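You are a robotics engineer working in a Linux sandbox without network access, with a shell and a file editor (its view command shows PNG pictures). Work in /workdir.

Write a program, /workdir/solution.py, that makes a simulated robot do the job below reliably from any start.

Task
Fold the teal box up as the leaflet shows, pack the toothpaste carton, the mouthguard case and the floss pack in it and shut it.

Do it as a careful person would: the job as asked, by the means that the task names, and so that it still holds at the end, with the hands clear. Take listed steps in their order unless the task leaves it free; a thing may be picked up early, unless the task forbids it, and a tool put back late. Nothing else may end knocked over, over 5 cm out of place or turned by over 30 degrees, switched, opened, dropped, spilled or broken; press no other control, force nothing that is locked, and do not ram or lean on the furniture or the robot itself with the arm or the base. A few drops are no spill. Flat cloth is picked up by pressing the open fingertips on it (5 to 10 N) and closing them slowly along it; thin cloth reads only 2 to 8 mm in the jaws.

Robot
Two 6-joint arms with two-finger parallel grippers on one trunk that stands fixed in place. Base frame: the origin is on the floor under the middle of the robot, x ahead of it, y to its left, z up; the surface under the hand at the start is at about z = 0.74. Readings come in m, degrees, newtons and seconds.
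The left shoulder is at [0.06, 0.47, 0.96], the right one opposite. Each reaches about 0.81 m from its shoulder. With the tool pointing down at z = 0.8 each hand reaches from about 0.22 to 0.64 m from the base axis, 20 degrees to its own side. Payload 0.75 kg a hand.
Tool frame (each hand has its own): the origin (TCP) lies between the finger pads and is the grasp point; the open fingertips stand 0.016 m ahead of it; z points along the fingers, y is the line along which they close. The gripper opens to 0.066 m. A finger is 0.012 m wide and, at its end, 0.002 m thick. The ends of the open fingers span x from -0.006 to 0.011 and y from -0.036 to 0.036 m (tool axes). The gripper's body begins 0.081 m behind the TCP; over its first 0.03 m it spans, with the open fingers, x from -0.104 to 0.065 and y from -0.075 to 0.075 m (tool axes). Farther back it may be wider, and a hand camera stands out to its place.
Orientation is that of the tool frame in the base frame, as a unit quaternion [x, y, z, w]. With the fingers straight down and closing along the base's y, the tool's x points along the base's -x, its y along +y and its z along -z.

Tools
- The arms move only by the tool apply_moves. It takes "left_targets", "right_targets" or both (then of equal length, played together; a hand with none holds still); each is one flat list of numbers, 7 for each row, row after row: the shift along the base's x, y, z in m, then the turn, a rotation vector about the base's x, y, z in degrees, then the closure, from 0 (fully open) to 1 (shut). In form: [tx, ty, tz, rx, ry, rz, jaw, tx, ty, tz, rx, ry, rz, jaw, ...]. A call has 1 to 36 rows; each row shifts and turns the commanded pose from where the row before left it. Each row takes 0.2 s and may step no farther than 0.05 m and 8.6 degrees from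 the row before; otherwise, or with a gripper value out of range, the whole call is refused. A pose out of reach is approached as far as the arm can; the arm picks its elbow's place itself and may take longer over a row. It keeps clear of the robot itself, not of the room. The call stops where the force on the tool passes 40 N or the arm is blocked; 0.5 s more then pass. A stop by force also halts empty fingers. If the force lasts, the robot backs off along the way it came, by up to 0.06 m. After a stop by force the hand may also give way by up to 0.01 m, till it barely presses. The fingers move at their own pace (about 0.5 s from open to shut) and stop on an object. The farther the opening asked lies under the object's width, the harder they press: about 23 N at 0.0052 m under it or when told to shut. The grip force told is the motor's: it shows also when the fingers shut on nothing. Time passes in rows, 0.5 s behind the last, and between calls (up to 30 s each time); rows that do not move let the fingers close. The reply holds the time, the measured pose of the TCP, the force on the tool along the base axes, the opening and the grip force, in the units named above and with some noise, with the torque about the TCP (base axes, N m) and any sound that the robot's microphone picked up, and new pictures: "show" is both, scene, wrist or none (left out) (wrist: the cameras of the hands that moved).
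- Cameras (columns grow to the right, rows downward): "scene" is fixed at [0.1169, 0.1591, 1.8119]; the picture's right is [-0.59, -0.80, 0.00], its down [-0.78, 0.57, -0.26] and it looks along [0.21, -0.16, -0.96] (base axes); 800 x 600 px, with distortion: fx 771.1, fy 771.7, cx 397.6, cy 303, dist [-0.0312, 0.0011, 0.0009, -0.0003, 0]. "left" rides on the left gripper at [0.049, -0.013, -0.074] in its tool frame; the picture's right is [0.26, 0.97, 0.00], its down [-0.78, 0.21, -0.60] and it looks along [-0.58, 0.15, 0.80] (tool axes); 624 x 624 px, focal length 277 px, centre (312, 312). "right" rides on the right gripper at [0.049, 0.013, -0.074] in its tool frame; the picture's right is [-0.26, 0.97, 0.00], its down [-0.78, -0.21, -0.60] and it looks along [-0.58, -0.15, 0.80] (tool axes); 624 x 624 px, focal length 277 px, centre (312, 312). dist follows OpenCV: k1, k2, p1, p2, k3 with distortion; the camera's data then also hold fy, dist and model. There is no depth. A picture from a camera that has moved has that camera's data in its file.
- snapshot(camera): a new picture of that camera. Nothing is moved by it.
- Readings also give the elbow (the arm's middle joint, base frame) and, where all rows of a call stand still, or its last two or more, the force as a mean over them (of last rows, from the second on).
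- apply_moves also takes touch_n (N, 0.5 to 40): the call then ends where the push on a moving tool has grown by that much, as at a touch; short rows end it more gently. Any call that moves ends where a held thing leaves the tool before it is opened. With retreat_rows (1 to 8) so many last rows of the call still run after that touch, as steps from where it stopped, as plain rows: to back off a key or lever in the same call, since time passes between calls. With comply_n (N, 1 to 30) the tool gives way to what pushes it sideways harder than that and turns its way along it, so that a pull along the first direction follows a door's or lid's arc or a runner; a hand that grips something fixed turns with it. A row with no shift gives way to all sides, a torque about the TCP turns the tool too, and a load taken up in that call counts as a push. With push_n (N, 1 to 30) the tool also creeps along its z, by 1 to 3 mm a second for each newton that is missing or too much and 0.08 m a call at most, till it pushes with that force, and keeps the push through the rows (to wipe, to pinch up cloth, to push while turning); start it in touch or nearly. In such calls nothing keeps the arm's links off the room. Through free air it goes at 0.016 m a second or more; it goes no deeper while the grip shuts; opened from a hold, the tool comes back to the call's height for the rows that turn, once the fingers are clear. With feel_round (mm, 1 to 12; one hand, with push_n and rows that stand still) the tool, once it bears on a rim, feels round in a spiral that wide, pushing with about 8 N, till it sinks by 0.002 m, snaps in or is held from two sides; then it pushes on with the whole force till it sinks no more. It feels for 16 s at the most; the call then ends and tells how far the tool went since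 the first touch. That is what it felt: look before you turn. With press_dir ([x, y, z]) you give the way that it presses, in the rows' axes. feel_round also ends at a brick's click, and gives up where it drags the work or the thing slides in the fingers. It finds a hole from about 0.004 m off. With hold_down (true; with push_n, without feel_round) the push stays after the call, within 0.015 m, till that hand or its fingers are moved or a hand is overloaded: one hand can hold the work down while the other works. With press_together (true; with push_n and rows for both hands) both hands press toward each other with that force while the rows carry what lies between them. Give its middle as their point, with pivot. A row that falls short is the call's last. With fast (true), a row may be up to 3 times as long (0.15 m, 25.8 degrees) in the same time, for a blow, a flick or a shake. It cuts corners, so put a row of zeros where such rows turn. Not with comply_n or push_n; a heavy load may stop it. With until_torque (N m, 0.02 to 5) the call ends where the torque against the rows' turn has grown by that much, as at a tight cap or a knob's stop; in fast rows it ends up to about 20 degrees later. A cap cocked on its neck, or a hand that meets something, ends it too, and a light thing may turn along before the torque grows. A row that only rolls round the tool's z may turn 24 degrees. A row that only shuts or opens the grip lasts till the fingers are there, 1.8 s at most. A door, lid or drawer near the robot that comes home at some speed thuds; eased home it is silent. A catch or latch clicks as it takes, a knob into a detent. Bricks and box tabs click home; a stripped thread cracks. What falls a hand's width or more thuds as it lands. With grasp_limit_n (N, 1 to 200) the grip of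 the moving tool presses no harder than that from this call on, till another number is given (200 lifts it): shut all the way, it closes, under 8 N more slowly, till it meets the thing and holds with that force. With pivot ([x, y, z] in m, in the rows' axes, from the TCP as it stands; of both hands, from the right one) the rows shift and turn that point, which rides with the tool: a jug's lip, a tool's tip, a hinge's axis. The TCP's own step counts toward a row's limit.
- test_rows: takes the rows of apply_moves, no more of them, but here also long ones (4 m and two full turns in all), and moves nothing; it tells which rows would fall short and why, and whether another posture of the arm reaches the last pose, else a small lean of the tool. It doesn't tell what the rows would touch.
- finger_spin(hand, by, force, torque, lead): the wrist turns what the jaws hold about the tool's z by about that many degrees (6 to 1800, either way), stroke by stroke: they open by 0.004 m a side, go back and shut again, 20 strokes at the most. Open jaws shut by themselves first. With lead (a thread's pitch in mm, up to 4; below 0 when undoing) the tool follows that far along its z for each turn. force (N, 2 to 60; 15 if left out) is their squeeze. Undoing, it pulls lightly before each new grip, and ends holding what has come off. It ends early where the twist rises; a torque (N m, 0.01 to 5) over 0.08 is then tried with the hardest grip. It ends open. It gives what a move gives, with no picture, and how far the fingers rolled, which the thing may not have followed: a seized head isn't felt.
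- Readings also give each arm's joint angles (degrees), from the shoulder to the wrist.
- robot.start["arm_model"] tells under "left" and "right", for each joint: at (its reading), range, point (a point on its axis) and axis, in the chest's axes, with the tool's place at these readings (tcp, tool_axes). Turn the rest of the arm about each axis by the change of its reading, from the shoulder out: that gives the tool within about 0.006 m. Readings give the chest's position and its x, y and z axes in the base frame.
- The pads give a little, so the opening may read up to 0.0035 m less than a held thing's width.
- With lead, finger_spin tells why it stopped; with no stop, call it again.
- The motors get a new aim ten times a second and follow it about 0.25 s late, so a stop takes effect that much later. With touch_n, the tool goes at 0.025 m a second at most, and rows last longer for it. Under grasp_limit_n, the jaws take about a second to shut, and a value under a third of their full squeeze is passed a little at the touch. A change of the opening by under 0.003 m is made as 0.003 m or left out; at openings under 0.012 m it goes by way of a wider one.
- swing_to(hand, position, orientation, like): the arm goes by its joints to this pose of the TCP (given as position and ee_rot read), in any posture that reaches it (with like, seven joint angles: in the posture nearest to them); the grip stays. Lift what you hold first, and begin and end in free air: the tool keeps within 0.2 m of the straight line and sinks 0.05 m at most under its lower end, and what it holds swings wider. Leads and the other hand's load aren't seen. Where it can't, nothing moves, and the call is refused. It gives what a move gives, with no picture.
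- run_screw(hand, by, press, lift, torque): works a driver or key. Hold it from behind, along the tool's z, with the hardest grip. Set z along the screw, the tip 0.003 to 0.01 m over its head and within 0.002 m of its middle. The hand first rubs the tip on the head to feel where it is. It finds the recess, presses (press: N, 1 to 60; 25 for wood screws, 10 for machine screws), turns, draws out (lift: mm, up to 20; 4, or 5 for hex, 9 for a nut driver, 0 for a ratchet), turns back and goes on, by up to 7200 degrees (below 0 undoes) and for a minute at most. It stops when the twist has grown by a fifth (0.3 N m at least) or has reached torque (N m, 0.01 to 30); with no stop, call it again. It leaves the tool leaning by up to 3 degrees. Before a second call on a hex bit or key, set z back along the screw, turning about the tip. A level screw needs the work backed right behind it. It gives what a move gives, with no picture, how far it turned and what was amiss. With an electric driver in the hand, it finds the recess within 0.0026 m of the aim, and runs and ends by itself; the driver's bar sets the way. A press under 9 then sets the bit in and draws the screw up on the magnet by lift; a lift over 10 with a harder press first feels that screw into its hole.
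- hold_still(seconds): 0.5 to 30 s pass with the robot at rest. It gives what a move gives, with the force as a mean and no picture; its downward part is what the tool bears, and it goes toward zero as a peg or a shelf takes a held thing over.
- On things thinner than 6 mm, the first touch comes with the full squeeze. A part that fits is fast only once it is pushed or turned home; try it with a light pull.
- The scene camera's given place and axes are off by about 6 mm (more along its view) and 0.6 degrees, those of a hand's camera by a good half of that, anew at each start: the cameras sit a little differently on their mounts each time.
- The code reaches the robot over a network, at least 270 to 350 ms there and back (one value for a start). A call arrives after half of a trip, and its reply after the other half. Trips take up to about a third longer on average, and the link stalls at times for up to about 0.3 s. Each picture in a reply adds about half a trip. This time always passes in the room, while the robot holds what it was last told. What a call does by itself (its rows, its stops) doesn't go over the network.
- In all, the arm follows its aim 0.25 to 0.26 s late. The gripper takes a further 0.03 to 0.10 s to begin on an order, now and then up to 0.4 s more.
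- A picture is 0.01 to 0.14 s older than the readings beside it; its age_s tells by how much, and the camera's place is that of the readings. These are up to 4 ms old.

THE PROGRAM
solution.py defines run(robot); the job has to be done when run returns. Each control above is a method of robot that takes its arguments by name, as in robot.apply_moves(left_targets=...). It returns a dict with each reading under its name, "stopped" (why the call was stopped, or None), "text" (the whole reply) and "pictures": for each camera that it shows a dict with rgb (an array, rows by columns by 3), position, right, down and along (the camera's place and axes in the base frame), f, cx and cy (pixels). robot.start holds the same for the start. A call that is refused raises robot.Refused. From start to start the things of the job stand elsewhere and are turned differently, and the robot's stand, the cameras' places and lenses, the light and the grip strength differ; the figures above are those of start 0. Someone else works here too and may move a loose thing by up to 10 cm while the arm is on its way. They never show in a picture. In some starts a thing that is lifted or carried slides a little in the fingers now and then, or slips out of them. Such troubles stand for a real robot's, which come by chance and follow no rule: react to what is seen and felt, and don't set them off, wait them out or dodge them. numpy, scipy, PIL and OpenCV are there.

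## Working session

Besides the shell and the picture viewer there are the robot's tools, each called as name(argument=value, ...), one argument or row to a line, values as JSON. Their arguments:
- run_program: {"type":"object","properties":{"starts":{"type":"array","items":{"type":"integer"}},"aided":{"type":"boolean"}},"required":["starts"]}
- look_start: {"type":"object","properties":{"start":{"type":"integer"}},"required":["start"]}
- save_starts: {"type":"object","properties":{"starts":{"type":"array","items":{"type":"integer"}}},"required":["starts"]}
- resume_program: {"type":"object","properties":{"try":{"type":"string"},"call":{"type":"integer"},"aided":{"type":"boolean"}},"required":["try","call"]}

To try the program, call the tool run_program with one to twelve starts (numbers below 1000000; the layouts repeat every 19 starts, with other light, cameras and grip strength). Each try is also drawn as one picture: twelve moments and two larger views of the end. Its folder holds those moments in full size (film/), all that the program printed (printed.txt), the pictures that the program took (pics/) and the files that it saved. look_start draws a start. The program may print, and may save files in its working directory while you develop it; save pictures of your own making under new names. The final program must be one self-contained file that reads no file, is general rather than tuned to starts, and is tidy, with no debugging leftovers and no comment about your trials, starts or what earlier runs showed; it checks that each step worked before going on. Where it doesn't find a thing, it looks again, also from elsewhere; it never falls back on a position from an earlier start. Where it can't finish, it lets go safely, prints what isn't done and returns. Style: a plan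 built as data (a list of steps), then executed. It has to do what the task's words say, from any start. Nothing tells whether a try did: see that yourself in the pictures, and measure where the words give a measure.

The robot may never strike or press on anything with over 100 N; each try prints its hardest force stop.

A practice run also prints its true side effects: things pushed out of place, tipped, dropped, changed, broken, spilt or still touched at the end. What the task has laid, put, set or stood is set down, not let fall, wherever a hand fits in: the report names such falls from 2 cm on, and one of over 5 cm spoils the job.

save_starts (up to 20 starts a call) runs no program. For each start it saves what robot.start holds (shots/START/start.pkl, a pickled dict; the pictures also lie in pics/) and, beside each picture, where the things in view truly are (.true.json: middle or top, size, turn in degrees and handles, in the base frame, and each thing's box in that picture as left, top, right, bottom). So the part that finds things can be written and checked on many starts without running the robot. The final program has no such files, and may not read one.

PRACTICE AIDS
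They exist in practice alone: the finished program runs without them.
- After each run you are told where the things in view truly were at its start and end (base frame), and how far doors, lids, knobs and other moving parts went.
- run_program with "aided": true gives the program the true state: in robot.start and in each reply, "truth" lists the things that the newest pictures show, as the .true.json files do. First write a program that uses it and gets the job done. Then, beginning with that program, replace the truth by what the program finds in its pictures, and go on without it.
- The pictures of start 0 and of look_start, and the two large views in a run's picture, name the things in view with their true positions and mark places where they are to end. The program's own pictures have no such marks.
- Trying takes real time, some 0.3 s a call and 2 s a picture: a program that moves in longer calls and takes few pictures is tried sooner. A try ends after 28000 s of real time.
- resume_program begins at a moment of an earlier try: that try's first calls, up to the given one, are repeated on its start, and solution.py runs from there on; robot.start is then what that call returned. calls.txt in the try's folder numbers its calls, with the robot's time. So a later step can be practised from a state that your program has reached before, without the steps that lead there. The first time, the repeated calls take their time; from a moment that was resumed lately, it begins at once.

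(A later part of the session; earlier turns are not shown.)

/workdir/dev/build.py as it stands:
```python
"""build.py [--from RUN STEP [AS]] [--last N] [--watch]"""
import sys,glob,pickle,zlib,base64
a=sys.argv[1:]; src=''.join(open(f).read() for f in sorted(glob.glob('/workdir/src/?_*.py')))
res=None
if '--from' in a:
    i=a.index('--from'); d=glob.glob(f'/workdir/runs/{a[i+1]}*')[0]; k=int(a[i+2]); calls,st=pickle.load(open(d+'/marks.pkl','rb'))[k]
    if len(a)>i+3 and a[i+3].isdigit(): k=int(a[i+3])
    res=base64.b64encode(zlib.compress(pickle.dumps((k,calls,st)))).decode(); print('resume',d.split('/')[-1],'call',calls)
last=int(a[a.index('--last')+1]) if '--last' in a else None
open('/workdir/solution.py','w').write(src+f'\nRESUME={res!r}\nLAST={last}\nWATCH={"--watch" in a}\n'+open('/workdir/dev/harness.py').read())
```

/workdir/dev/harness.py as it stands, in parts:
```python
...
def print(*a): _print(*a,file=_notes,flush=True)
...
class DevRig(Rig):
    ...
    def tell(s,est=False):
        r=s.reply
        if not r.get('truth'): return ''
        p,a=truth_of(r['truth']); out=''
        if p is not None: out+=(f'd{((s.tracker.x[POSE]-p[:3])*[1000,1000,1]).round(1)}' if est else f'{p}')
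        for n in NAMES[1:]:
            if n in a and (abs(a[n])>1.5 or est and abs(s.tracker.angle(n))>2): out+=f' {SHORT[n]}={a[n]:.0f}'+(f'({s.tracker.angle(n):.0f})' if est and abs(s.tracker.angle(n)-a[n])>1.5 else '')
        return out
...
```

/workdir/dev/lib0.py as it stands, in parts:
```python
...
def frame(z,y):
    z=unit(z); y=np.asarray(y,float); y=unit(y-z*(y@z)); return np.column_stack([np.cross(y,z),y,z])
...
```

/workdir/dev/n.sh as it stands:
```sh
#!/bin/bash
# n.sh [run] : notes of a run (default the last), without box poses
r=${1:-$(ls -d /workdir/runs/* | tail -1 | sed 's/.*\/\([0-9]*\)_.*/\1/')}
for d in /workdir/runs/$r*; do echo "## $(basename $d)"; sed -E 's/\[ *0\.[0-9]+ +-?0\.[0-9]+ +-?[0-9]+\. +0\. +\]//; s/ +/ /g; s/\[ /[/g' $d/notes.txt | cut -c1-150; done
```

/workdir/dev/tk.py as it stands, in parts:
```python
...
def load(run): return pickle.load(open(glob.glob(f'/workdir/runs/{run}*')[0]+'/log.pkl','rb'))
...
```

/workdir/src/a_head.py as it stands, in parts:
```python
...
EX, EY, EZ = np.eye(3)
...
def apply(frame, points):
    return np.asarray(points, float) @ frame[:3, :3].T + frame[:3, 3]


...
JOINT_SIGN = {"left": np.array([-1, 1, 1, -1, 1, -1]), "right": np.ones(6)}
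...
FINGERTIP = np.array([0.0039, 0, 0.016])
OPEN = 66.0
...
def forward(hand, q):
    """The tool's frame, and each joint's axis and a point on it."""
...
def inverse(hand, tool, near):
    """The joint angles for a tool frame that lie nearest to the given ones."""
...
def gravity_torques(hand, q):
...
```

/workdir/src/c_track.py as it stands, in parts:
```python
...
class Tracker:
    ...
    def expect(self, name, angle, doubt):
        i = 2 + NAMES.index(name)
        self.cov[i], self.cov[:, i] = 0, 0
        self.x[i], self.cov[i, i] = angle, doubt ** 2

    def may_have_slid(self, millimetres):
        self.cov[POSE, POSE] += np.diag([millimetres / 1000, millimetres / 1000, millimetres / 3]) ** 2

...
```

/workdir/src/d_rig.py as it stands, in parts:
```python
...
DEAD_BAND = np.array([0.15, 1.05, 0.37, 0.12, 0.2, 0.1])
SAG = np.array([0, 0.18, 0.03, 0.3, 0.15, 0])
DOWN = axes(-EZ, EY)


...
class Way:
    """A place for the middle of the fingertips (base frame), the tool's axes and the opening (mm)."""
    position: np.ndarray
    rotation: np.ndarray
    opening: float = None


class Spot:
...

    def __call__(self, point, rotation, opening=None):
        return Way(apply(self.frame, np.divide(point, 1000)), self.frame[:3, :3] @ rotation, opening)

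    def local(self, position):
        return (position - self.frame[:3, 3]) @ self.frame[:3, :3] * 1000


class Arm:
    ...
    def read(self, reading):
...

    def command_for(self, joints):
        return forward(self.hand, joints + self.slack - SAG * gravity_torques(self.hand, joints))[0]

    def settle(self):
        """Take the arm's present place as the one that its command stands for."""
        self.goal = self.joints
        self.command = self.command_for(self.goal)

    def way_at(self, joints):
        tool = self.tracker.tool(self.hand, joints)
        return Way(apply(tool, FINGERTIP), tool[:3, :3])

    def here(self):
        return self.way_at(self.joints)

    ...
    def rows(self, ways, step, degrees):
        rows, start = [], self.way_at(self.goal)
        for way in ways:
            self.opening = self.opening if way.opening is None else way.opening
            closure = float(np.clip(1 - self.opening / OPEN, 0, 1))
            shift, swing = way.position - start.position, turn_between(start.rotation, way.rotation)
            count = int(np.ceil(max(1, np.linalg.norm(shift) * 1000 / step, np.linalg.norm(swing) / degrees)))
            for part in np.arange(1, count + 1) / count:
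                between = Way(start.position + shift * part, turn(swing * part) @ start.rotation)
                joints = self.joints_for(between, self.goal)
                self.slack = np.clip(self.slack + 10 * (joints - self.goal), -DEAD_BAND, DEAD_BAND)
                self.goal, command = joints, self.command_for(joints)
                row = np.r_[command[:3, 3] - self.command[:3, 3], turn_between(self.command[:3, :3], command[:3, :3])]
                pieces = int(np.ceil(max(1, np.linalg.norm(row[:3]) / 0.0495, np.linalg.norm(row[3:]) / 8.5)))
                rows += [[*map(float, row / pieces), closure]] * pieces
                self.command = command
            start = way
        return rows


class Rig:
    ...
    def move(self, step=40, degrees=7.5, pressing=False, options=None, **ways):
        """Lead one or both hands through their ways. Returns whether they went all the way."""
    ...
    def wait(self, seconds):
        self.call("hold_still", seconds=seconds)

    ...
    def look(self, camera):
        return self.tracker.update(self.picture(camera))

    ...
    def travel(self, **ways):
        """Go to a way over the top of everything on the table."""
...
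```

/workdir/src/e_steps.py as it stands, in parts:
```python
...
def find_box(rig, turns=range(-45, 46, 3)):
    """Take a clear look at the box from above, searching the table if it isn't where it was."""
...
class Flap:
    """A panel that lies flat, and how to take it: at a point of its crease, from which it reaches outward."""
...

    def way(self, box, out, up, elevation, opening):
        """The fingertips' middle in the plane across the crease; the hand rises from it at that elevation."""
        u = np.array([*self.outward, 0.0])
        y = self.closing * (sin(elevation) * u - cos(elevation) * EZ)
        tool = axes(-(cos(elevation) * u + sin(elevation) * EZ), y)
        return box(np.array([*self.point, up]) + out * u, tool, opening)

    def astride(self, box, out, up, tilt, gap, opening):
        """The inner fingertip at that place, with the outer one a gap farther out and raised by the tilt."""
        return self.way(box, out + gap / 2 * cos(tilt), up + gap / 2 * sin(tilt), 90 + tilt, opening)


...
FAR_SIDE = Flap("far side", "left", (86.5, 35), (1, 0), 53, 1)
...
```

```bash
cd /workdir && dev/n.sh 021 | cut -c1-130
```

```text
## 021_start0
== 0 get_ready call 0 t=0.0
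 3 see scene 1.00 d[5.5 13.7 -0.7]
== 1 probe call 3 t=None
(0, 0, -5) [2.6 1. 2.4] [-8.99, 9.73, 14.27] 
(0, 0, -15) [6.7 -1.7 2.4] [-11.51, 13.45, 24.72] 
(0, 0, -22) [8.9 -3.4 2.3] [-12.62, 14.56, 32.05] 
(12, 0, -22) [17.4 -7.6 2.2] [-17.09, 14.64, 29.13] 
(-12, 0, -22) [5.9 -6.2 2.2] [12.92, -8.8, 11.4] 
(0, 12, -22) [6.2 -6.4 2.3] [-13.55, 3.46, 22.28] 
11 STOP stopped in row 4 (left hand): the force on the tool passed its limit at 40 N (the readings are from after the stop); the c
(0, -12, -22) [11.7 -12.2 2.7] None 
(0, 0, -22) [11.6 -11.5 2. ] [6.01, -11.37, 25.68] 
(0, 0, -8) [1.2 -0.5 2.3] [8.35, -11.18, -2.13] 
(0, 0, 20) [-0.6 2.6 24. ] [-0.73, 1.04, -8.33] 
(0, 0, -5) [-0. 1.2 2.9] [-8.33, 4.48, 24.87] 
17 STOP stopped in row 3 (left hand): the force on the tool passed its limit at 40 N (the readings are from after the stop); the c
(0, 0, -15) [4.1 -0.3 3. ] None 
18 STOP stopped in row 5 (left hand): the force on the tool passed its limit at 43 N (the readings are from after the stop); the c
(0, 0, -22) [7.9 -1.4 3.2] None 
19 STOP stopped in row 5 (left hand): the force on the tool passed its limit at 46 N (the readings are from after the stop); the c
(12, 0, -22) [18.7 -3.6 2.9] None 
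20 STOP stopped in row 7 (left hand): the force on the tool passed its limit at 41 N (the readings are from after the stop); the c
(-12, 0, -22) [13.5 -2.6 3. ] [23.78, -5.98, 31.96] 
21 STOP stopped in row 6 (left hand): the force on the tool passed its limit at 40 N (the readings are from after the stop); the c
(0, 12, -22) [14.7 1.4 2.7] [-20.62, -0.14, 34.05] 
22 STOP stopped in row 6 (left hand): the force on the tool passed its limit at 40 N (the readings are from after the stop); the c
(0, -12, -22) [16.5 -6. 2.8] [-11.35, 16.5, 36.14] 
23 STOP stopped in row 6 (left hand): the force on the tool passed its limit at 48 N (the readings are from after the stop); the c
(0, 0, -22) [16.8 -5.8 2.8] [3.0, -5.13, 40.4] 
(0, 0, -8) [12.2 -3.4 2.9] [6.79, -5.59, 9.97] 
(0, 0, 20) [5.7 -1.4 27.5] [-1.61, 0.2, -8.94] 
(0, 0, -5) [3.8 0.3 5.5] [-3.49, 0.42, 17.63] 
(0, 0, -15) [8.6 -3.9 5.4] [-9.69, 14.26, 28.78] 
29 STOP stopped in row 3 (left hand): the force on the tool passed its limit at 40 N (the readings are from after the stop); the c
(0, 0, -22) [10.9 -6.5 5.9] [-10.85, 18.25, 35.62] 
(12, 0, -22) [18.7 -10.9 5.4] [-13.53, 15.78, 32.27] 
(-12, 0, -22) [0.9 -7.8 5.8] [9.74, -7.02, 8.32] 
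(0, 12, -22) [3.5 -5.9 5.7] [-4.05, -9.79, 12.11] 
33 STOP stopped in row 4 (left hand): the force on the tool passed its limit at 40 N (the readings are from after the stop); the c
(0, -12, -22) [10.5 -13.7 5.8] None 
(0, 0, -22) [10.2 -11.3 5.7] [2.62, -9.99, 21.62] 
(0, 0, -8) [3.3 -0.4 5.7] [4.39, -9.94, -3.85] 
(0, 0, 20) [-0.4 5.6 23.6] [4.89, -9.33, -9.69] 
(0, 0, -5) [7.9 -4.6 11.2] [-10.53, 12.61, 27.72] 
39 STOP stopped in row 3 (left hand): the force on the tool passed its limit at 40 N (the readings are from after the stop); the c
(0, 0, -15) [11.3 -7.7 11.2] None 
(0, 0, -22) [11.9 -7.3 11. ] [-6.76, 8.65, 37.4] 
41 STOP stopped in row 2 (left hand): the force on the tool passed its limit at 40 N (the readings are from after the stop); the c
(12, 0, -22) [13.2 -8.5 11.5] None 
(-12, 0, -22) [13. -7.7 11.3] [17.21, -3.17, 28.69] 
(0, 12, -22) [11.1 -6.4 11.1] [-10.28, -5.41, 29.76] 
44 STOP stopped in row 3 (left hand): the force on the tool passed its limit at 40 N (the readings are from after the stop); the c
(0, -12, -22) [11.6 -7. 11.4] None 
45 STOP stopped in row 6 (left hand): the force on the tool passed its limit at 40 N (the readings are from after the stop); the c
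(0, 0, -22) [11.9 -7.1 11.3] None 
(0, 0, -8) [11.2 -6.6 11.3] [9.95, -7.74, 13.03] 
(0, 0, 20) [0.2 0.7 25.5] [8.58, -5.6, -9.86] 
== 2 END call 47 [0.337 0.128 -10.72 ]
## 021_start9
== 0 get_ready call 0 t=0.0
 3 see scene 0.99 d[-1.1 -7.4 0. ]
== 1 probe call 3 t=None
(0, 0, -5) [3.8 -1. 2.9] [-11.39, 12.1, 28.75] 
6 STOP stopped in row 3 (left hand): the force on the tool passed its limit at 55 N (the readings are from after the stop); the co
(0, 0, -15) [7.3 -2.9 3.1] None 
7 STOP stopped in row 5 (left hand): the force on the tool passed its limit at 63 N (the readings are from after the stop); the co
(0, 0, -22) [7.5 -2.9 2.9] None 
8 STOP stopped in row 5 (left hand): the force on the tool passed its limit at 47 N (the readings are from after the stop); the co
(12, 0, -22) [24.3 -5. 2.7] None 
9 STOP stopped in row 8 (left hand): the force on the tool passed its limit at 42 N (the readings are from after the stop); the co
(-12, 0, -22) [15.4 -5.1 3. ] [23.03, -11.59, 30.9] 
(0, 12, -22) [16.8 -2.8 3.1] [-15.64, -0.63, 30.18] 
11 STOP stopped in row 3 (left hand): the force on the tool passed its limit at 40 N (the readings are from after the stop); the c
(0, -12, -22) [16.9 -3.2 2.7] None 
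12 STOP stopped in row 6 (left hand): the force on the tool passed its limit at 50 N (the readings are from after the stop); the c
(0, 0, -22) [17. -3.5 2.8] [0.52, 1.27, 39.57] 
(0, 0, -8) [10.5 -1.8 2.8] [-0.11, 3.17, 12.73] 
(0, 0, 20) [5. -1.1 26.4] [-2.29, 1.11, -9.0] 
16 STOP stopped in row 8 (left hand): the force on the tool passed its limit at 48 N (the readings are from after the stop); the c
(0, 0, -5) [1.1 -0.1 3.3] [-5.14, 0.62, 38.05] 
17 STOP stopped in row 5 (left hand): the force on the tool passed its limit at 40 N (the readings are from after the stop); the c
(0, 0, -15) [7.9 1.3 3.5] [-21.38, 2.62, 34.95] 
18 STOP stopped in row 5 (left hand): the force on the tool passed its limit at 52 N (the readings are from after the stop); the c
(0, 0, -22) [8.2 1.3 3.5] None 
19 STOP stopped in row 5 (left hand): the force on the tool passed its limit at 40 N (the readings are from after the stop); the c
(12, 0, -22) [19.8 2.7 3.5] None 
20 STOP stopped in row 7 (left hand): the force on the tool passed its limit at 43 N (the readings are from after the stop); the c
(-12, 0, -22) [17.3 2.6 3.6] None 
21 STOP stopped in row 7 (left hand): the force on the tool passed its limit at 40 N (the readings are from after the stop); the c
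(0, 12, -22) [18.4 5.7 3.3] [-20.09, -6.24, 35.03] 
22 STOP stopped in row 6 (left hand): the force on the tool passed its limit at 54 N (the readings are from after the stop); the c
(0, -12, -22) [18.5 5. 3.6] None 
(0, 0, -22) [18. 5.3 3.2] [-11.09, 0.15, 35.64] 
(0, 0, -8) [8.7 3.4 3.4] [11.72, -2.33, -3.78] 
(0, 0, 20) [4.4 3.2 26.7] [-1.71, 0.7, -9.22] 
27 STOP stopped in row 8 (left hand): the force on the tool passed its limit at 40 N (the readings are from after the stop); the c
(0, 0, -5) [8.8 -4. 6.8] [-10.76, 14.17, 32.83] 
28 STOP stopped in row 4 (left hand): the force on the tool passed its limit at 40 N (the readings are from after the stop); the c
(0, 0, -15) [10.1 -4.5 6.8] None 
29 STOP stopped in row 5 (left hand): the force on the tool passed its limit at 44 N (the readings are from after the stop); the c
(0, 0, -22) [13.2 -5.7 6.9] None 
30 STOP stopped in row 4 (left hand): the force on the tool passed its limit at 41 N (the readings are from after the stop); the c
(12, 0, -22) [21.6 -6.9 6.7] None 
(-12, 0, -22) [9.4 -6.2 7. ] [13.91, -5.71, 32.18] 
32 STOP stopped in row 3 (left hand): the force on the tool passed its limit at 58 N (the readings are from after the stop); the c
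(0, 12, -22) [10.2 -6.6 6.9] None 
33 STOP stopped in row 5 (left hand): the force on the tool passed its limit at 40 N (the readings are from after the stop); the c
(0, -12, -22) [13.6 -9.8 7.1] None 
34 STOP stopped in row 5 (left hand): the force on the tool passed its limit at 46 N (the readings are from after the stop); the c
(0, 0, -22) [15.4 -9.7 7.1] None 
(0, 0, -8) [10.9 -5.2 6.7] [2.71, -4.98, 12.73] 
(0, 0, 20) [-0.4 0.1 25.1] [4.25, -7.42, -11.52] 
37 REACH row 6 (row 6: the arm can't take that pose from this posture; short by 0.003 m and 5.0 degrees)
38 REACH row 1 (row 1: the arm can't take that pose from this posture; short by 0.005 m and 2.0 degrees)
(0, 0, -5) [-3.5 -15.7 122.2] None 
39 REACH row 1 (row 1: the arm can't take that pose from this posture; short by 0.011 m and 4.0 degrees)
(0, 0, -15) [-3.7 -16. 122.1] None 
40 REACH row 1 (row 1: the arm can't take that pose from this posture; short by 0.01 m and 3.0 degrees)
(0, 0, -22) [-4.1 -16.2 121.8] None 
41 REACH row 1 (row 1: the arm can't take that pose from this posture; short by 0.011 m and 3.0 degrees)
(12, 0, -22) [-4. -15.3 121.5] None 
42 REACH row 1 (row 1: the arm can't take that pose from this posture; short by 0.012 m and 3.0 degrees)
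(-12, 0, -22) [-4.5 -15. 121.1] None 
43 REACH row 1 (row 1: the arm can't take that pose from this posture; short by 0.011 m and 3.0 degrees)
(0, 12, -22) [-4.7 -14.9 120.5] None 
44 REACH row 1 (row 1: the arm can't take that pose from this posture; short by 0.011 m and 3.0 degrees)
(0, -12, -22) [-4.7 -14.5 120.2] None 
45 STOP stopped in row 18 (left hand): the force on the tool passed its limit at 44 N (the readings are from after the stop); the 
(0, 0, -22) [1.4 -3.3 4.2] None 
(0, 0, -8) [0.7 -2.2 3.9] [-12.39, 3.86, 21.2] 
(0, 0, 20) [-0.4 0.3 24.9] [8.64, -2.76, -10.06] 
== 2 END call 47 [0.317 0.239 -22.973]
```

```bash
cd /workdir && cat > dev/stiff.py <<'E'
import sys,glob,pickle
for f in sorted(glob.glob('/workdir/src/[a-d]_*.py')): exec(open(f).read())
np.set_printoptions(precision=2, suppress=True, linewidth=200)
A=[];B=[]
for d in sorted(glob.glob('/workdir/runs/021*')):
    L=pickle.load(open(d+'/log.pkl','rb')); h='left'
    prev=None
    for n,r,b in L[1:]:
        if r['args'][0]!='apply_moves' or 'left_mean force' not in r or r['stopped'] or 'out of reach' in r['text']: prev=None; continue
        q=np.array(r[h+'_joint angles'])[[0,1,3,4,5,6]]*JOINT_SIGN[h]
        tool,ax,pts=forward(h,q)
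        tau=np.cross(ax,tool[:3,3]-pts)@np.array(r['left_mean force'])+ax@np.array(r['left_moment'])
        cmd=b['arms'][h]['command']; qc=inverse(h,cmd,q)
        if prev is not None:
            A.append((q-qc)-prev[0]); B.append(tau-prev[1])
        prev=(q-qc,tau)
A=np.array(A);B=np.array(B)
for j in range(6):
    k=A[:,j]@B[:,j]/(A[:,j]@A[:,j]); print(j+1,'k',k.round(3),'range',A[:,j].std().round(2),'res',(B[:,j]-k*A[:,j]).std().round(2),'tau',B[:,j].std().round(2))
print(np.hstack([A,B])[:16])
E
python3 dev/stiff.py
```

```text
1 k 3.002 range 0.89 res 1.06 tau 2.88
2 k 2.658 range 1.78 res 2.32 tau 4.72
3 k 7.013 range 0.72 res 1.84 tau 5.35
4 k 0.842 range 0.72 res 0.56 tau 0.83
5 k 3.164 range 0.63 res 2.18 tau 3.0
6 k 0.161 range 0.39 res 0.15 tau 0.16
[[  0.1   -1.23  -0.31  -0.     0.55   0.     0.3   -3.95  -0.66  -0.04   0.72  -0.12]
 [  0.    -0.85  -0.    -0.     0.25  -0.    -0.09  -2.84  -0.85   0.06   0.42   0.02]
 [ -0.69   0.03   0.08  -0.1   -0.58  -0.49  -1.52   0.77   0.72  -0.51  -0.27  -0.01]
 [  1.32   2.29  -1.3    0.7   -0.89   0.52   3.85   1.37 -10.36   1.16  -6.78   0.05]
 [ -2.13  -1.71   0.8   -1.4   -0.19  -0.23  -5.9   -0.38   7.5   -1.72   4.36   0.02]
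 [  0.1    3.08   1.44   0.1   -0.32  -0.1    0.92  12.15   5.5    0.12  -0.22  -0.05]
 [  0.1    0.88   0.48   0.2    0.26   0.     0.27   5.33   7.19  -0.02   2.6   -0.02]
 [  0.     2.62   0.78   0.1    1.01   0.     0.63   8.89   8.09   0.21   2.25   0.01]
 [  0.1   -1.02   0.47  -0.24   0.32   0.59   1.63  -1.87   3.88  -0.77   1.67  -0.02]
 [  1.17   2.1   -1.01   0.36  -0.32   0.01   1.62   4.44  -7.48   1.38  -2.17  -0.18]
 [ -1.76  -0.31   0.15  -0.42  -0.42  -0.21  -5.3   -0.86   0.69  -0.37  -1.44  -0.04]
 [  0.4    3.33   0.79  -0.89  -0.96   0.56   0.09  11.12   5.51  -0.86  -2.42   0.29]
 [  0.2    0.93   0.37   0.1   -0.25  -0.41   0.32   2.64   1.51  -0.39  -0.47  -0.06]
 [ -2.21  -0.25   1.37   0.04   0.02  -0.27  -8.68   3.99   9.07   1.33   3.57  -0.57]
 [ -0.1    3.16   0.57   2.44  -0.86  -1.2    0.52  10.06   5.58   1.72  -2.92  -0.11]
 [ -0.1    2.87   0.58  -0.2    0.66   0.1   -1.21   7.77   4.09  -0.23   0.25   0.14]]
```

```bash
cd /workdir && cat > dev/stiff.py <<'E'
import sys,glob,pickle
from scipy.optimize import least_squares
for f in sorted(glob.glob('/workdir/src/[a-d]_*.py')): exec(open(f).read())
np.set_printoptions(precision=2, suppress=True, linewidth=200)
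D=[]
for d in sorted(glob.glob('/workdir/runs/021*')):
    L=pickle.load(open(d+'/log.pkl','rb')); h='left'
    prev=None
    for n,r,b in L[1:]:
        if r['args'][0]!='apply_moves' or 'left_mean force' not in r or r['stopped'] or 'out of reach' in r['text']: prev=None; continue
        q=np.array(r[h+'_joint angles'])[[0,1,3,4,5,6]]*JOINT_SIGN[h]
        tool,ax,pts=forward(h,q); Jv=np.cross(ax,tool[:3,3]-pts)
        q=q+np.degrees(Jv@np.linalg.solve(Jv.T@Jv+0.01*np.eye(3),r['left_position']-tool[:3,3]))
        cmd=b['arms'][h]['command']; qc=inverse(h,cmd,q)
        cur=(q-qc,Jv,ax,np.array(r['left_mean force']),np.array(r['left_moment']))
        if prev is not None: D.append((prev,cur))
        prev=cur
def model(x,c):
    J=np.hstack([c[1],c[2]]); return np.linalg.solve(J.T@J+np.diag([0,0,0,1,1,1])*x[6]**2,J.T@(x[:6]*c[0]))
def f(x): return np.ravel([ (model(x,b)-model(x,a))[:3]-(b[3]-a[3]) for a,b in D])
s=least_squares(f,[3,3,3,.5,.5,.2,3]); print(s.x,f(s.x).std(),np.std([b[3]-a[3] for a,b in D]))
print(f(s.x).reshape(-1,3)[:20].T)
E
python3 dev/stiff.py
```

```text
[ 3.1   2.88  5.15  0.67  0.34 -2.14 -0.45] 3.22665156938519 14.387038920114483
[[ 2.91 -1.67  1.3  -0.99  0.96 -7.73  6.11  7.87 -1.38 -0.4  -1.04  0.83  1.42 -0.17  5.12  3.28 -0.46  5.18  0.22  1.3 ]
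 [-3.48  2.44 -0.81 -1.45 -1.33  8.68 -7.54 -5.37 -3.6   4.83 -0.22 -0.49  1.45  1.3  -0.76 -0.84 -0.12 -0.3   3.15 -3.02]
 [-2.83 -1.19  1.82  0.06  2.09  8.08  0.17 -0.72 -0.79 -0.02  0.95  1.31 -0.83  5.93 -2.97 -0.87  1.54  0.56 -2.22 -2.12]]
```

```bash
cd /workdir && python3 - <<'E'
s=open('src/d_rig.py').read()
s=s.replace('''SAG = np.array([0, 0.18, 0.03, 0.3, 0.15, 0])
''','''SAG = np.array([0, 0.18, 0.03, 0.3, 0.15, 0])
STIFFNESS = np.array([3.1, 2.9, 5.2, 0.7, 0.36, 0.15])
''')
s=s.replace('''    """A place for the middle of the fingertips (base frame), the tool's axes and the opening (mm)."""
    position: np.ndarray
    rotation: np.ndarray
    opening: float = None
''','''    """A place for the middle of the fingertips, the tool's axes, the opening (mm) and the push (N) there."""
    position: np.ndarray
    rotation: np.ndarray
    opening: float = None
    push: np.ndarray = field(default_factory=lambda: np.zeros(3))
''')
s=s.replace('''    def __call__(self, point, rotation, opening=None):
        return Way(apply(self.frame, np.divide(point, 1000)), self.frame[:3, :3] @ rotation, opening)
''','''    def __call__(self, point, rotation, opening=None, push=(0, 0, 0)):
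        yaw = self.frame[:3, :3]
        return Way(apply(self.frame, np.divide(point, 1000)), yaw @ rotation, opening, yaw @ push)
''')
s=s.replace('''    def command_for(self, joints):
        return forward(self.hand, joints + self.slack - SAG * gravity_torques(self.hand, joints))[0]

    def settle(self):
        """Take the arm's present place as the one that its command stands for."""
        self.goal = self.joints
        self.command = self.command_for(self.goal)
''','''    def command_for(self, joints, push):
        tool, joint_axes, points = forward(self.hand, joints)
        wind_up = np.cross(joint_axes, apply(tool, FINGERTIP) - points) @ push / STIFFNESS
        return forward(self.hand, joints + wind_up + self.slack - SAG * gravity_torques(self.hand, joints))[0]

    def settle(self):
        """Take the arm's present place as the one that its command stands for."""
        self.goal, self.push = self.joints, np.zeros(3)
        self.command = self.command_for(self.goal, self.push)
''')
s=s.replace('''        rows, start = [], self.way_at(self.goal)
        for way in ways:
''','''        rows, start = [], self.way_at(self.goal)
        for way in ways:
            push = self.push
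''')
s=s.replace('''                self.goal, command = joints, self.command_for(joints)
''','''                self.goal, self.push = joints, push + (way.push - push) * part
                command = self.command_for(joints, self.push)
''')
s=s.replace('''np.linalg.norm(swing) / degrees)))''','''np.linalg.norm(swing) / degrees,
                                    np.linalg.norm(way.push - push) / 7)))''')
open('src/d_rig.py','w').write(s)
s=open('src/e_steps.py').read()
s=s.replace('''    def way(self, box, out, up, elevation, opening):''','''    def way(self, box, out, up, elevation, opening, push=(0, 0)):''')
s=s.replace('''out * u, tool, opening)''','''out * u, tool, opening, push[0] * u + push[1] * EZ)''')
s=s.replace('''tilt, gap, opening):
        """The inner''','''tilt, gap, opening, push=(0, 0)):
        """The inner''')
s=s.replace("90 + tilt, opening)","90 + tilt, opening, push)")
open('src/e_steps.py','w').write(s)
E
cat > src/g_probe.py <<'E'

def probe(rig, flap, pinch, press, inward):
    hand, gap, L = flap.hand, flap.width + 13, flap.width
    tilt = -np.degrees(4.0 / gap)
    def go(*ways, **k):
        rig.move(**{hand: list(ways)}, pressing=True, **k)
    rig.travel(**{hand: flap.astride(rig.box(), -8, 110, tilt, gap, gap)})
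    rig.look(hand)
    rig.move(**{hand: [flap.astride(rig.box(), -8, 25, tilt, gap, gap)]}, step=20)
    rig.look(hand)
    box = rig.box()
    go(flap.astride(box, -8, 3, tilt, gap, gap), flap.astride(box, -8, 3, tilt, gap, gap, (0, -4)), step=6)
    go(*[flap.astride(box, -7, 3, tilt, L + 6, L + 6, (-inward, -4))] * 2, options={"grasp_limit_n": pinch})
    go(flap.astride(box, -6, 3, -2, L + 6, L + 6, (-inward, -press)))
    go(flap.astride(box, -6, 3, -2, L + 6, 0, (-inward, -press)))
    for t in (8, 16, 24, 36, 50):
        go(flap.astride(box, -3, 3, t, L + 2, 0, (-inward, -press)))
        if rig.arms[hand].width < L - 13: break
    rig.wait(2)
    go(flap.astride(box, -3, 3, t, L + 2, OPEN, (0, -5)))
    rig.move(**{hand: [flap.astride(box, 0, 50, t, 50, OPEN), flap.astride(box, 0, 100, 0, 50, OPEN)]})
    rig.tracker.may_have_slid(10)
    rig.tracker.expect(flap.name, t / 2, 10)
    rig.look(hand)
PLAN = PLAN[:1] + [(probe, FAR_SIDE, 10, 18, 5), (probe, Flap("far wing", "left", (82.2, 217), (1, 0), 45.2, 1), 10, 18, 5)]
E
python3 dev/build.py --watch
```

```text
(no output)
```

run_program(
  starts=[0,1,12],
  aided=true,
)

```text
start 0: the program ran to its end; ended at 63 s after 31 calls; force stops 0; side effects: none; picture: runs/022_start0/film.png
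truly, at the start (base frame, m): teal box middle [0.332, 0.114, 0.741], turned -10.0 degrees; toothpaste carton middle [0.253, -0.136, 0.753], turned -16.0 degrees; teal box inside top [0.332, 0.116, 0.743], turned -10.0 degrees; mouthguard case middle [0.487, -0.256, 0.752], turned 124.0 degrees; floss pack middle [0.434, -0.159, 0.75], turned -126.0 degrees; teal box back wall middle [0.35, 0.216, 0.741], turned to -0.0 degrees (shut 90.0, open 0.0); teal box front wall middle [0.313, 0.013, 0.741], turned to -0.0 degrees (shut 90.0, open 0.0); teal box left side middle [0.22, 0.134, 0.741], turned to -0.0 degrees (shut 90.0, open 0.0); teal box right side middle [0.443, 0.094, 0.741], turned to -0.0 degrees (shut 90.0, open 0.0); teal box wall top middle [0.308, -0.017, 0.741], turned to -0.0 degrees (shut 90.0, open 0.0); teal box left back ear middle [0.239, 0.235, 0.741], turned to 0.0 degrees (shut 90.0, open 0.0); teal box right back ear middle [0.461, 0.195, 0.741], turned to 0.0 degrees (shut 90.0, open 0.0); teal box left front ear middle [0.202, 0.034, 0.741], turned to -0.0 degrees (shut 90.0, open 0.0); teal box right front ear middle [0.425, -0.007, 0.741], turned to -0.0 degrees (shut 90.0, open 0.0); teal box inner wall middle [0.303, -0.046, 0.741], turned to -0.0 degrees (shut 90.0, open 0.0); teal box lid middle [0.367, 0.313, 0.741], turned to 0.0 degrees (shut 90.0, open 0.0)
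truly, at the end (base frame, m): teal box middle [0.3, 0.118, 0.742], turned -6.0 degrees; toothpaste carton middle [0.253, -0.136, 0.753], turned -16.0 degrees; teal box inside top [0.3, 0.119, 0.743], turned -6.0 degrees; mouthguard case middle [0.487, -0.256, 0.752], turned 124.0 degrees; floss pack middle [0.434, -0.159, 0.75], turned -126.0 degrees; teal box right lid wing middle [0.423, 0.31, 0.742], turned to 0.2 degrees (shut 90.0, open 0.0); teal box right back ear middle [0.423, 0.208, 0.742], turned to 0.1 degrees (shut 90.0, open 0.0); teal box lid middle [0.321, 0.318, 0.741], turned to 0.0 degrees (shut 90.0, open 0.0); teal box lid flap middle [0.331, 0.411, 0.742], turned to 0.1 degrees (shut 90.0, open 0.0); teal box back wall middle [0.311, 0.22, 0.742], turned to -0.0 degrees (shut 90.0, open 0.0); teal box right side middle [0.412, 0.106, 0.742], turned to 0.0 degrees (shut 90.0, open 0.0); teal box left lid wing middle [0.22, 0.332, 0.742], turned to 0.0 degrees (shut 90.0, open 0.0); teal box left back ear middle [0.198, 0.232, 0.742], turned to 0.0 degrees (shut 90.0, open 0.0); leaflet middle [0.645, 0.077, 0.873], turned -96.0 degrees; teal box right front ear middle [0.401, 0.004, 0.742], turned to 0.1 degrees (shut 90.0, open 0.0); teal box left side middle [0.187, 0.13, 0.742], turned to -0.0 degrees (shut 90.0, open 0.0)
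truly, parts that move: teal box back wall turns from 90 (shut) to 0 (open) degrees: -0 at the start, -0 to 0.1 on the way, -0 at the end; teal box front wall turns from 90 (shut) to 0 (open) degrees: -0 at the start, -0 to -0 on the way, 0 at the end; teal box left side turns from 90 (shut) to 0 (open) degrees: -0 at the start, -0 to -0 on the way, -0 at the end; teal box right side turns from 90 (shut) to 0 (open) degrees: -0 at the start, -0 to -0 on the way, 0 at the end; teal box wall top turns from 90 (shut) to 0 (open) degrees: -0 at the start, -0 to -0 on the way, -0 at the end; teal box left back ear turns from 90 (shut) to 0 (open) degrees: 0 at the start, 0 to 0 on the way, 0 at the end; teal box right back ear turns from 90 (shut) to 0 (open) degrees: 0 at the start, 0 to 0.1 on the way, 0.1 at the end; teal box left front ear turns from 90 (shut) to 0 (open) degrees: -0 at the start, -0 to -0 on the way, -0 at the end

start 1: the program ran to its end; ended at 71 s after 35 calls; force stops 2, the hardest at 40 N; side effects: none; picture: runs/022_start1/film.png
truly, at the start (base frame, m): teal box middle [0.346, 0.132, 0.741], turned -2.0 degrees; toothpaste carton middle [0.464, -0.172, 0.753], turned -1.0 degrees; teal box inside top [0.346, 0.134, 0.743], turned -2.0 degrees; mouthguard case middle [0.338, -0.139, 0.752], turned -31.0 degrees; floss pack middle [0.526, -0.018, 0.75], turned 177.0 degrees; teal box back wall middle [0.35, 0.235, 0.741], turned to -0.0 degrees (shut 90.0, open 0.0); teal box inner wall middle [0.341, -0.031, 0.741], turned to -0.0 degrees (shut 90.0, open 0.0); teal box wall top middle [0.342, -0.001, 0.741], turned to -0.0 degrees (shut 90.0, open 0.0); teal box right back ear middle [0.463, 0.23, 0.741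], turned to 0.0 degrees (shut 90.0, open 0.0); teal box right side middle [0.459, 0.128, 0.741], turned to -0.0 degrees (shut 90.0, open 0.0); teal box front wall middle [0.343, 0.029, 0.741], turned to -0.0 degrees (shut 90.0, open 0.0); teal box lid middle [0.353, 0.333, 0.741], turned to 0.0 degrees (shut 90.0, open 0.0); teal box left back ear middle [0.237, 0.238, 0.741], turned to 0.0 degrees (shut 90.0, open 0.0); teal box left side middle [0.233, 0.136, 0.741], turned to -0.0 degrees (shut 90.0, open 0.0); teal box right lid wing middle [0.456, 0.333, 0.741], turned to 0.0 degrees (shut 90.0, open 0.0); teal box left front ear middle [0.23, 0.033, 0.741], turned to -0.0 degrees (shut 90.0, open 0.0)
truly, at the end (base frame, m): teal box middle [0.325, 0.127, 0.742], turned 0.0 degrees; toothpaste carton middle [0.464, -0.172, 0.753], turned -1.0 degrees; teal box inside top [0.325, 0.129, 0.743], turned 0.0 degrees; mouthguard case middle [0.338, -0.139, 0.752], turned -31.0 degrees; floss pack middle [0.526, -0.018, 0.75], turned 177.0 degrees; teal box right lid wing middle [0.426, 0.332, 0.742], turned to 1.5 degrees (shut 90.0, open 0.0); teal box right back ear middle [0.438, 0.23, 0.745], turned to 0.6 degrees (shut 90.0, open 0.0); teal box lid middle [0.324, 0.328, 0.741], turned to 0.0 degrees (shut 90.0, open 0.0); teal box lid flap middle [0.324, 0.421, 0.742], turned to 0.1 degrees (shut 90.0, open 0.0); teal box back wall middle [0.325, 0.23, 0.742], turned to -0.0 degrees (shut 90.0, open 0.0); teal box right side middle [0.438, 0.127, 0.744], turned to 6.2 degrees (shut 90.0, open 0.0); teal box left lid wing middle [0.222, 0.331, 0.742], turned to 0.0 degrees (shut 90.0, open 0.0); teal box left back ear middle [0.212, 0.229, 0.742], turned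 to 0.0 degrees (shut 90.0, open 0.0); new sieve middle [0.25, -0.65, 0.766], turned -90.0 degrees; teal box right front ear middle [0.439, 0.025, 0.744], turned to 0.1 degrees (shut 90.0, open 0.0); leaflet middle [0.68, 0.093, 0.873], turned -92.0 degrees
truly, parts that move: teal box back wall turns from 90 (shut) to 0 (open) degrees: -0 at the start, -0 to 0.3 on the way, -0 at the end; teal box inner wall turns from 90 (shut) to 0 (open) degrees: -0 at the start, -0 to -0 on the way, -0 at the end; teal box wall top turns from 90 (shut) to 0 (open) degrees: -0 at the start, -0 to -0 on the way, 0 at the end; teal box right back ear turns from 90 (shut) to 0 (open) degrees: 0 at the start, 0 to 0.6 on the way, 0.6 at the end; teal box right side turns from 90 (shut) to 0 (open) degrees: -0 at the start, -0 to 24.8 on the way, 6.2 at the end; teal box front wall turns from 90 (shut) to 0 (open) degrees: -0 at the start, -0 to 0.2 on the way, 0.2 at the end; teal box lid turns from 90 (shut) to 0 (open) degrees: 0 at the start, -0.1 to 0 on the way, 0 at the end; teal box left back ear turns from 90 (shut) to 0 (open) degrees: 0 at the start, 0 to 0.1 on the way, 0 at the end

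start 12: the program ran to its end; ended at 60 s after 33 calls; force stops 1, the hardest at 40 N; side effects: none; picture: runs/022_start12/film.png
truly, at the start (base frame, m): teal box middle [0.291, 0.146, 0.741], turned -8.0 degrees; toothpaste carton middle [0.318, -0.112, 0.753], turned -42.0 degrees; teal box inside top [0.291, 0.147, 0.743], turned -8.0 degrees; mouthguard case middle [0.308, -0.273, 0.752], turned 175.0 degrees; floss pack middle [0.458, -0.119, 0.75], turned 171.0 degrees; teal box right side middle [0.403, 0.131, 0.741], turned to -0.0 degrees (shut 90.0, open 0.0); teal box front wall middle [0.277, 0.043, 0.741], turned to -0.0 degrees (shut 90.0, open 0.0); teal box right front ear middle [0.39, 0.029, 0.741], turned to -0.0 degrees (shut 90.0, open 0.0); teal box wall top middle [0.273, 0.014, 0.741], turned to -0.0 degrees (shut 90.0, open 0.0); teal box back wall middle [0.305, 0.248, 0.741], turned to -0.0 degrees (shut 90.0, open 0.0); teal box inner wall middle [0.27, -0.015, 0.741], turned to -0.0 degrees (shut 90.0, open 0.0); teal box right back ear middle [0.417, 0.232, 0.741], turned to 0.0 degrees (shut 90.0, open 0.0); teal box left side middle [0.179, 0.161, 0.741], turned to -0.0 degrees (shut 90.0, open 0.0); teal box left back ear middle [0.193, 0.262, 0.741], turned to 0.0 degrees (shut 90.0, open 0.0); teal box lid middle [0.318, 0.345, 0.741], turned to 0.0 degrees (shut 90.0, open 0.0); teal box right lid wing middle [0.42, 0.335, 0.741], turned to 0.0 degrees (shut 90.0, open 0.0)
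truly, at the end (base frame, m): teal box middle [0.266, 0.138, 0.742], turned -3.0 degrees; toothpaste carton middle [0.318, -0.112, 0.753], turned -42.0 degrees; teal box inside top [0.266, 0.14, 0.743], turned -3.0 degrees; mouthguard case middle [0.308, -0.273, 0.752], turned 175.0 degrees; floss pack middle [0.458, -0.119, 0.75], turned 171.0 degrees; teal box right lid wing middle [0.377, 0.337, 0.742], turned to 0.0 degrees (shut 90.0, open 0.0); teal box right back ear middle [0.383, 0.235, 0.743], turned to 0.0 degrees (shut 90.0, open 0.0); teal box lid middle [0.275, 0.339, 0.742], turned to 0.0 degrees (shut 90.0, open 0.0); teal box lid flap middle [0.279, 0.432, 0.742], turned to 0.1 degrees (shut 90.0, open 0.0); teal box back wall middle [0.271, 0.241, 0.742], turned to -0.0 degrees (shut 90.0, open 0.0); teal box right side middle [0.379, 0.133, 0.743], turned to 3.9 degrees (shut 90.0, open 0.0); teal box left lid wing middle [0.173, 0.347, 0.742], turned to 0.0 degrees (shut 90.0, open 0.0); teal box left back ear middle [0.158, 0.246, 0.742], turned to 0.0 degrees (shut 90.0, open 0.0); new sieve middle [0.25, -0.65, 0.766], turned -90.0 degrees; leaflet middle [0.694, 0.158, 0.873], turned -88.0 degrees; teal box right front ear middle [0.374, 0.03, 0.743], turned to 0.0 degrees (shut 90.0, open 0.0)
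truly, parts that move: teal box right side turns from 90 (shut) to 0 (open) degrees: -0 at the start, -0 to 16.5 on the way, 3.9 at the end; teal box front wall turns from 90 (shut) to 0 (open) degrees: -0 at the start, -0 to 0.1 on the way, 0.1 at the end; teal box right front ear turns from 90 (shut) to 0 (open) degrees: -0 at the start, -0 to -0 on the way, 0 at the end; teal box wall top turns from 90 (shut) to 0 (open) degrees: -0 at the start, -0 to -0 on the way, -0 at the end; teal box back wall turns from 90 (shut) to 0 (open) degrees: -0 at the start, -0 to 0.1 on the way, -0 at the end; teal box inner wall turns from 90 (shut) to 0 (open) degrees: -0 at the start, -0 to -0 on the way, -0 at the end; teal box right back ear turns from 90 (shut) to 0 (open) degrees: 0 at the start, 0 to 0 on the way, 0 at the end; teal box left side turns from 90 (shut) to 0 (open) degrees: -0 at the start, -0 to -0 on the way, -0 at the end
```

```bash
cd /workdir && dev/n.sh 022
```

```text
## 022_start0
== 0 get_ready call 0 t=0.0
 3 see scene 1.00 d[5.4 13.7 -0.7]
== 1 probe call 3 t=None
 5 see left 0.99 d[5.9 12.4 -0.7]
 7 see left 0.94 d[7.6 11.1 -0.7]
 8 l err [0.4 -0.1 0.8] F [-17 14 13] w=64.6 f=0.1 
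 9 l err [-6.7 0. 1.5] F [17 -11 -1] w=59.2 f=1.7 
 10 l err [-8. 0.6 0.2] F [14 -10 16] w=58.8 f=0.6 
 11 l err [-7.6 1.4 -0.4] F [15 -9 15] w=41.1 f=8.6 
 12 l err [-22. 1. -3.4] F [-1 -1 23] w=12.0 f=2.8 
 14 l err [-7.2 -0.2 0.2] F [1 0 3] w=66.0 f=0.1 
 16 see left 0.62 d[15.9 12.6 -2.2] fs=0(30)
== 2 probe call 16 t=None
 18 see left 0.87 d[9.9 4.7 -0.2] fs=0(20)
 20 see left 0.52 d[9.9 4.7 -0.2] fs=0(20)
 21 l err [1.4 0.5 1.8] F [-6 0 18] w=56.6 f=0.1 
 22 l err [-4.3 1.3 2.4] F [14 -5 1] w=51.6 f=1.6 
 23 l err [-5.8 1.5 0.5] F [14 -3 16] w=51.4 f=1.0 
 24 l err [-6. 1.7 -0. ] F [13 -4 15] w=38.5 f=9.1 
 25 l err [-9.5 2. -0.3] F [18 -4 19] w=38.4 f=8.9 fw=8
 26 l err [-9.6 2.1 0.3] F [18 -9 21] w=38.4 f=8.7 fw=16
 27 l err [-17.2 8.8 -7.9] F [-2 -5 14] w=0.0 f=0.0 
 29 l err [-0.1 4.9 5.7] F [-2 3 6] w=65.6 f=0.0 
 31 see left 0.75 d[12. 8.2 -0.6] fs=0(19) fw=0(17)
== 3 END call 31 [0.312 0.126 -6.623]
## 022_start1
== 0 get_ready call 0 t=0.0
 3 see scene 0.99 d[-1.4 1.4 -0.3]
== 1 probe call 3 t=None
 5 see left 1.00 d[-3.1 0.5 -0.1]
 7 see left 1.00 d[-3. -0.2 -0.1]
 8 l err [0.6 0.6 0.9] F [-11 8 15] w=65.6 f=0.0 
 9 l err [-4.1 1.4 1.4] F [17 -10 -2] w=60.5 f=1.1 
 10 l err [-5.9 1.4 -0.2] F [18 -10 16] w=60.5 f=2.0 
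 11 l err [-5.8 2.5 -0.5] F [8 0 15] w=52.4 f=8.8 
 12 l err [-9.7 3.6 -1.3] F [17 -11 17] w=51.3 f=8.1 fs=8
 13 l err [-10.3 3.7 -1.4] F [14 -13 20] w=51.0 f=7.5 fs=17
 14 l err [-10.3 3.8 -1.4] F [4 -7 24] w=50.6 f=8.7 fs=25
15 STOP stopped in row 2 (left hand): the force on the tool passed its limit at 40 N (the readings are from after the stop); the commanded pose is now
 15 l err [0. 0. 0.] F [-5 6 1] w=41.1 f=0.0 fs=6
16 STOP stopped in row 4 (left hand): the force on the tool passed its limit at 40 N (the readings are from after the stop); the commanded pose is now
 16 l err [0. 0. 0.] F [0 -2 0] w=0.0 f=0.0 [0.341 0.125 -2. 1. ]
 18 l err [1.1 -6.4 5.4] F [7 -5 -2] w=65.6 f=0.1 fs=3
 20 see left 0.96 d[1.7 -0.1 -0.1] fs=6(19)
== 2 probe call 20 t=None
 22 see left 0.96 d[1.9 -0.2 0. ] fs=6(17)
 24 see left 0.92 d[0.9 0. 0. ] fs=6(13)
 25 l err [0.6 0.9 2.3] F [-5 3 19] w=57.4 f=0.1 fs=6
 26 l err [-6. 1.2 3.3] F [13 -2 0] w=52.4 f=1.8 fs=6
 27 l err [-7.4 1.3 1.2] F [15 -6 16] w=52.4 f=1.6 fs=6
 28 l err [-7.7 1.8 0.8] F [8 -1 14] w=39.6 f=8.8 fs=6
 29 l err [-10.8 2.1 0.6] F [17 -5 20] w=39.6 f=8.0 fs=6 fw=9
 30 l err [-11.5 1.8 1. ] F [17 -10 20] w=39.6 f=8.7 fs=6 fw=17
 31 l err [-13.4 6. -7.1] F [-1 -2 9] w=0.0 f=9.6 fs=6
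 33 l err [-0.2 4. 6.3] F [-4 4 10] w=64.9 f=0.1 fs=6
 35 see left 1.00 d[3.9 -0.1 0.4] fs=6(13) fw=2(12)
== 3 END call 35 [0.329 0.127 0.391]
## 022_start12
== 0 get_ready call 0 t=0.0
 3 see scene 0.99 d[-2.2 7.2 0.1]
== 1 probe call 3 t=None
 5 see left 1.00 d[0.6 3.8 -0.1]
 7 see left 1.00 d[2.6 2.2 -0.2]
 8 l err [0.7 0.4 1. ] F [-13 10 12] w=65.0 f=0.0 
 9 l err [-5.7 1. 1.6] F [13 -9 -1] w=59.8 f=1.7 
 10 l err [-7. 1.8 0. ] F [11 -8 16] w=59.8 f=1.3 
 11 l err [-5.4 2.3 -0.5] F [13 -7 15] w=48.9 f=8.3 
 12 l err [-10. 3.6 -1. ] F [12 -10 16] w=48.6 f=8.6 fs=9
 13 l err [-10.2 3.8 -1.2] F [8 -9 20] w=48.9 f=8.6 fs=16
 14 l err [-10.2 3.7 -2.8] F [2 -5 15] w=42.9 f=0.0 
 15 l err [-12. -5.4 -11.3] F [3 0 10] w=15.1 f=0.1 fs=3
 17 l err [-2.1 -5.3 4.8] F [1 -1 2] w=66.0 f=0.1 fs=4
 19 see left 0.81 d[10. 11.1 -1.2] fs=4(31)
== 2 probe call 19 t=None
 21 see left 0.88 d[8.7 -4. -0.1] fs=4(23)
 23 see left 0.80 d[8.4 -3.6 -0.1] fs=4(22)
 24 l err [1.3 0.5 2.1] F [2 1 22] w=56.4 f=0.0 fs=4
 25 l err [-6.4 0.7 2.5] F [13 -3 0] w=52.0 f=1.4 fs=4
 26 l err [-7.4 0.9 0.8] F [10 -3 15] w=51.5 f=0.4 fs=4
 27 l err [-7.2 1. 0. ] F [7 0 11] w=36.9 f=8.2 fs=4
 28 l err [-11.4 1.8 0.1] F [15 -6 16] w=36.7 f=8.2 fs=4 fw=8
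 29 l err [-19.6 3.6 -3.8] F [-3 -5 19] w=15.1 f=1.4 fs=4
30 STOP stopped (left hand): the force on the tool passed its limit at 40 N (the readings are from after the stop); the commanded pose is now the meas
 31 l err [-1.2 -2.9 5. ] F [-2 2 -5] w=66.0 f=0.0 fs=4
 33 see left 0.82 d[10.3 3.5 -0.5] fs=4(20) fw=0(20)
== 3 END call 33 [0.276 0.141 -3.527]
```

```bash
cd /workdir && cat > src/g_probe.py <<'E'

def probe(rig, flap, press, inward):
    hand, L = flap.hand, flap.width
    arm, u = rig.arms[hand], np.array([*flap.outward, 0])
    def go(*ways, **k):
        rig.move(**{hand: list(ways)}, pressing=True, **k)
    wide = L + 13
    low = -np.degrees(4.0 / wide)
    rig.travel(**{hand: flap.astride(rig.box(), -7, 110, low, wide, wide)})
    rig.look(hand)
    rig.move(**{hand: [flap.astride(rig.box(), -7, 30, low, wide, wide)]}, step=20)
    rig.look(hand)
    box = rig.box()
    off = 0
    def at(out, tilt, opening, push, up=3):
        return flap.astride(box, out + off, up, tilt, opening, opening, push)
    for stroke in range(3):
        go(at(-7, low, wide, (0, 0)), at(-7, low, wide, (0, -4)), *[at(-4, low, L + 2, (0, -4))] * 2, step=6)
        go(at(-3, low, L + 2, (0, -press)), *[at(-0.5, low, L - 1.5, (0, -press))] * 3)
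        go(at(-0.5, 6, L - 1.5, (-inward, -press)), at(0, 12, L - 1.5, (-inward, -press)))
        for t in (20, 30, 48):
            go(at(2, t, L - 4.5, (-inward, -press)))
            if rig.reply[hand + "_finger_force"] < 2: break
        else:
            break
        off += (box.local(arm.here().position) - box.local(arm.way_at(arm.goal).position)) @ u
        go(at(-3, t, wide, (0, -4)), at(-7, 10, wide, (0, -2)))
    rig.wait(2)
    off += (box.local(arm.here().position) - box.local(arm.way_at(arm.goal).position)) @ u
    go(at(-1, 0, L, (0, -8)))
    for g in (35, 20, 0):
        go(at(-1.5, 0, g, (0, -8)), step=3.5)
    go(at(-1.5, 48, 0, (0, -8)))
    rig.wait(2)
    go(at(-1.5, 0, 0, (0, -3)), *[at(-12, 0, 35, (0, 0))] * 2)
    rig.move(**{hand: [at(-12, 0, 35, (0, 0), 100)]})
    rig.tracker.may_have_slid(15)
    rig.tracker.expect(flap.name, 70, 15)
    find_box(rig)
PLAN = PLAN[:1] + [(probe, FAR_SIDE, 18, 2), (probe, Flap("far wing", "left", (82.2, 217), (1, 0), 45.2, 1), 18, 2)]
E
sed -i "s/out+=f' {SHORT\[n\]}={a\[n\]:.0f}'/out+=f' {SHORT[n]}={a[n]:.0f}'/" dev/harness.py; python3 dev/build.py --watch
```

```text
(no output)
```

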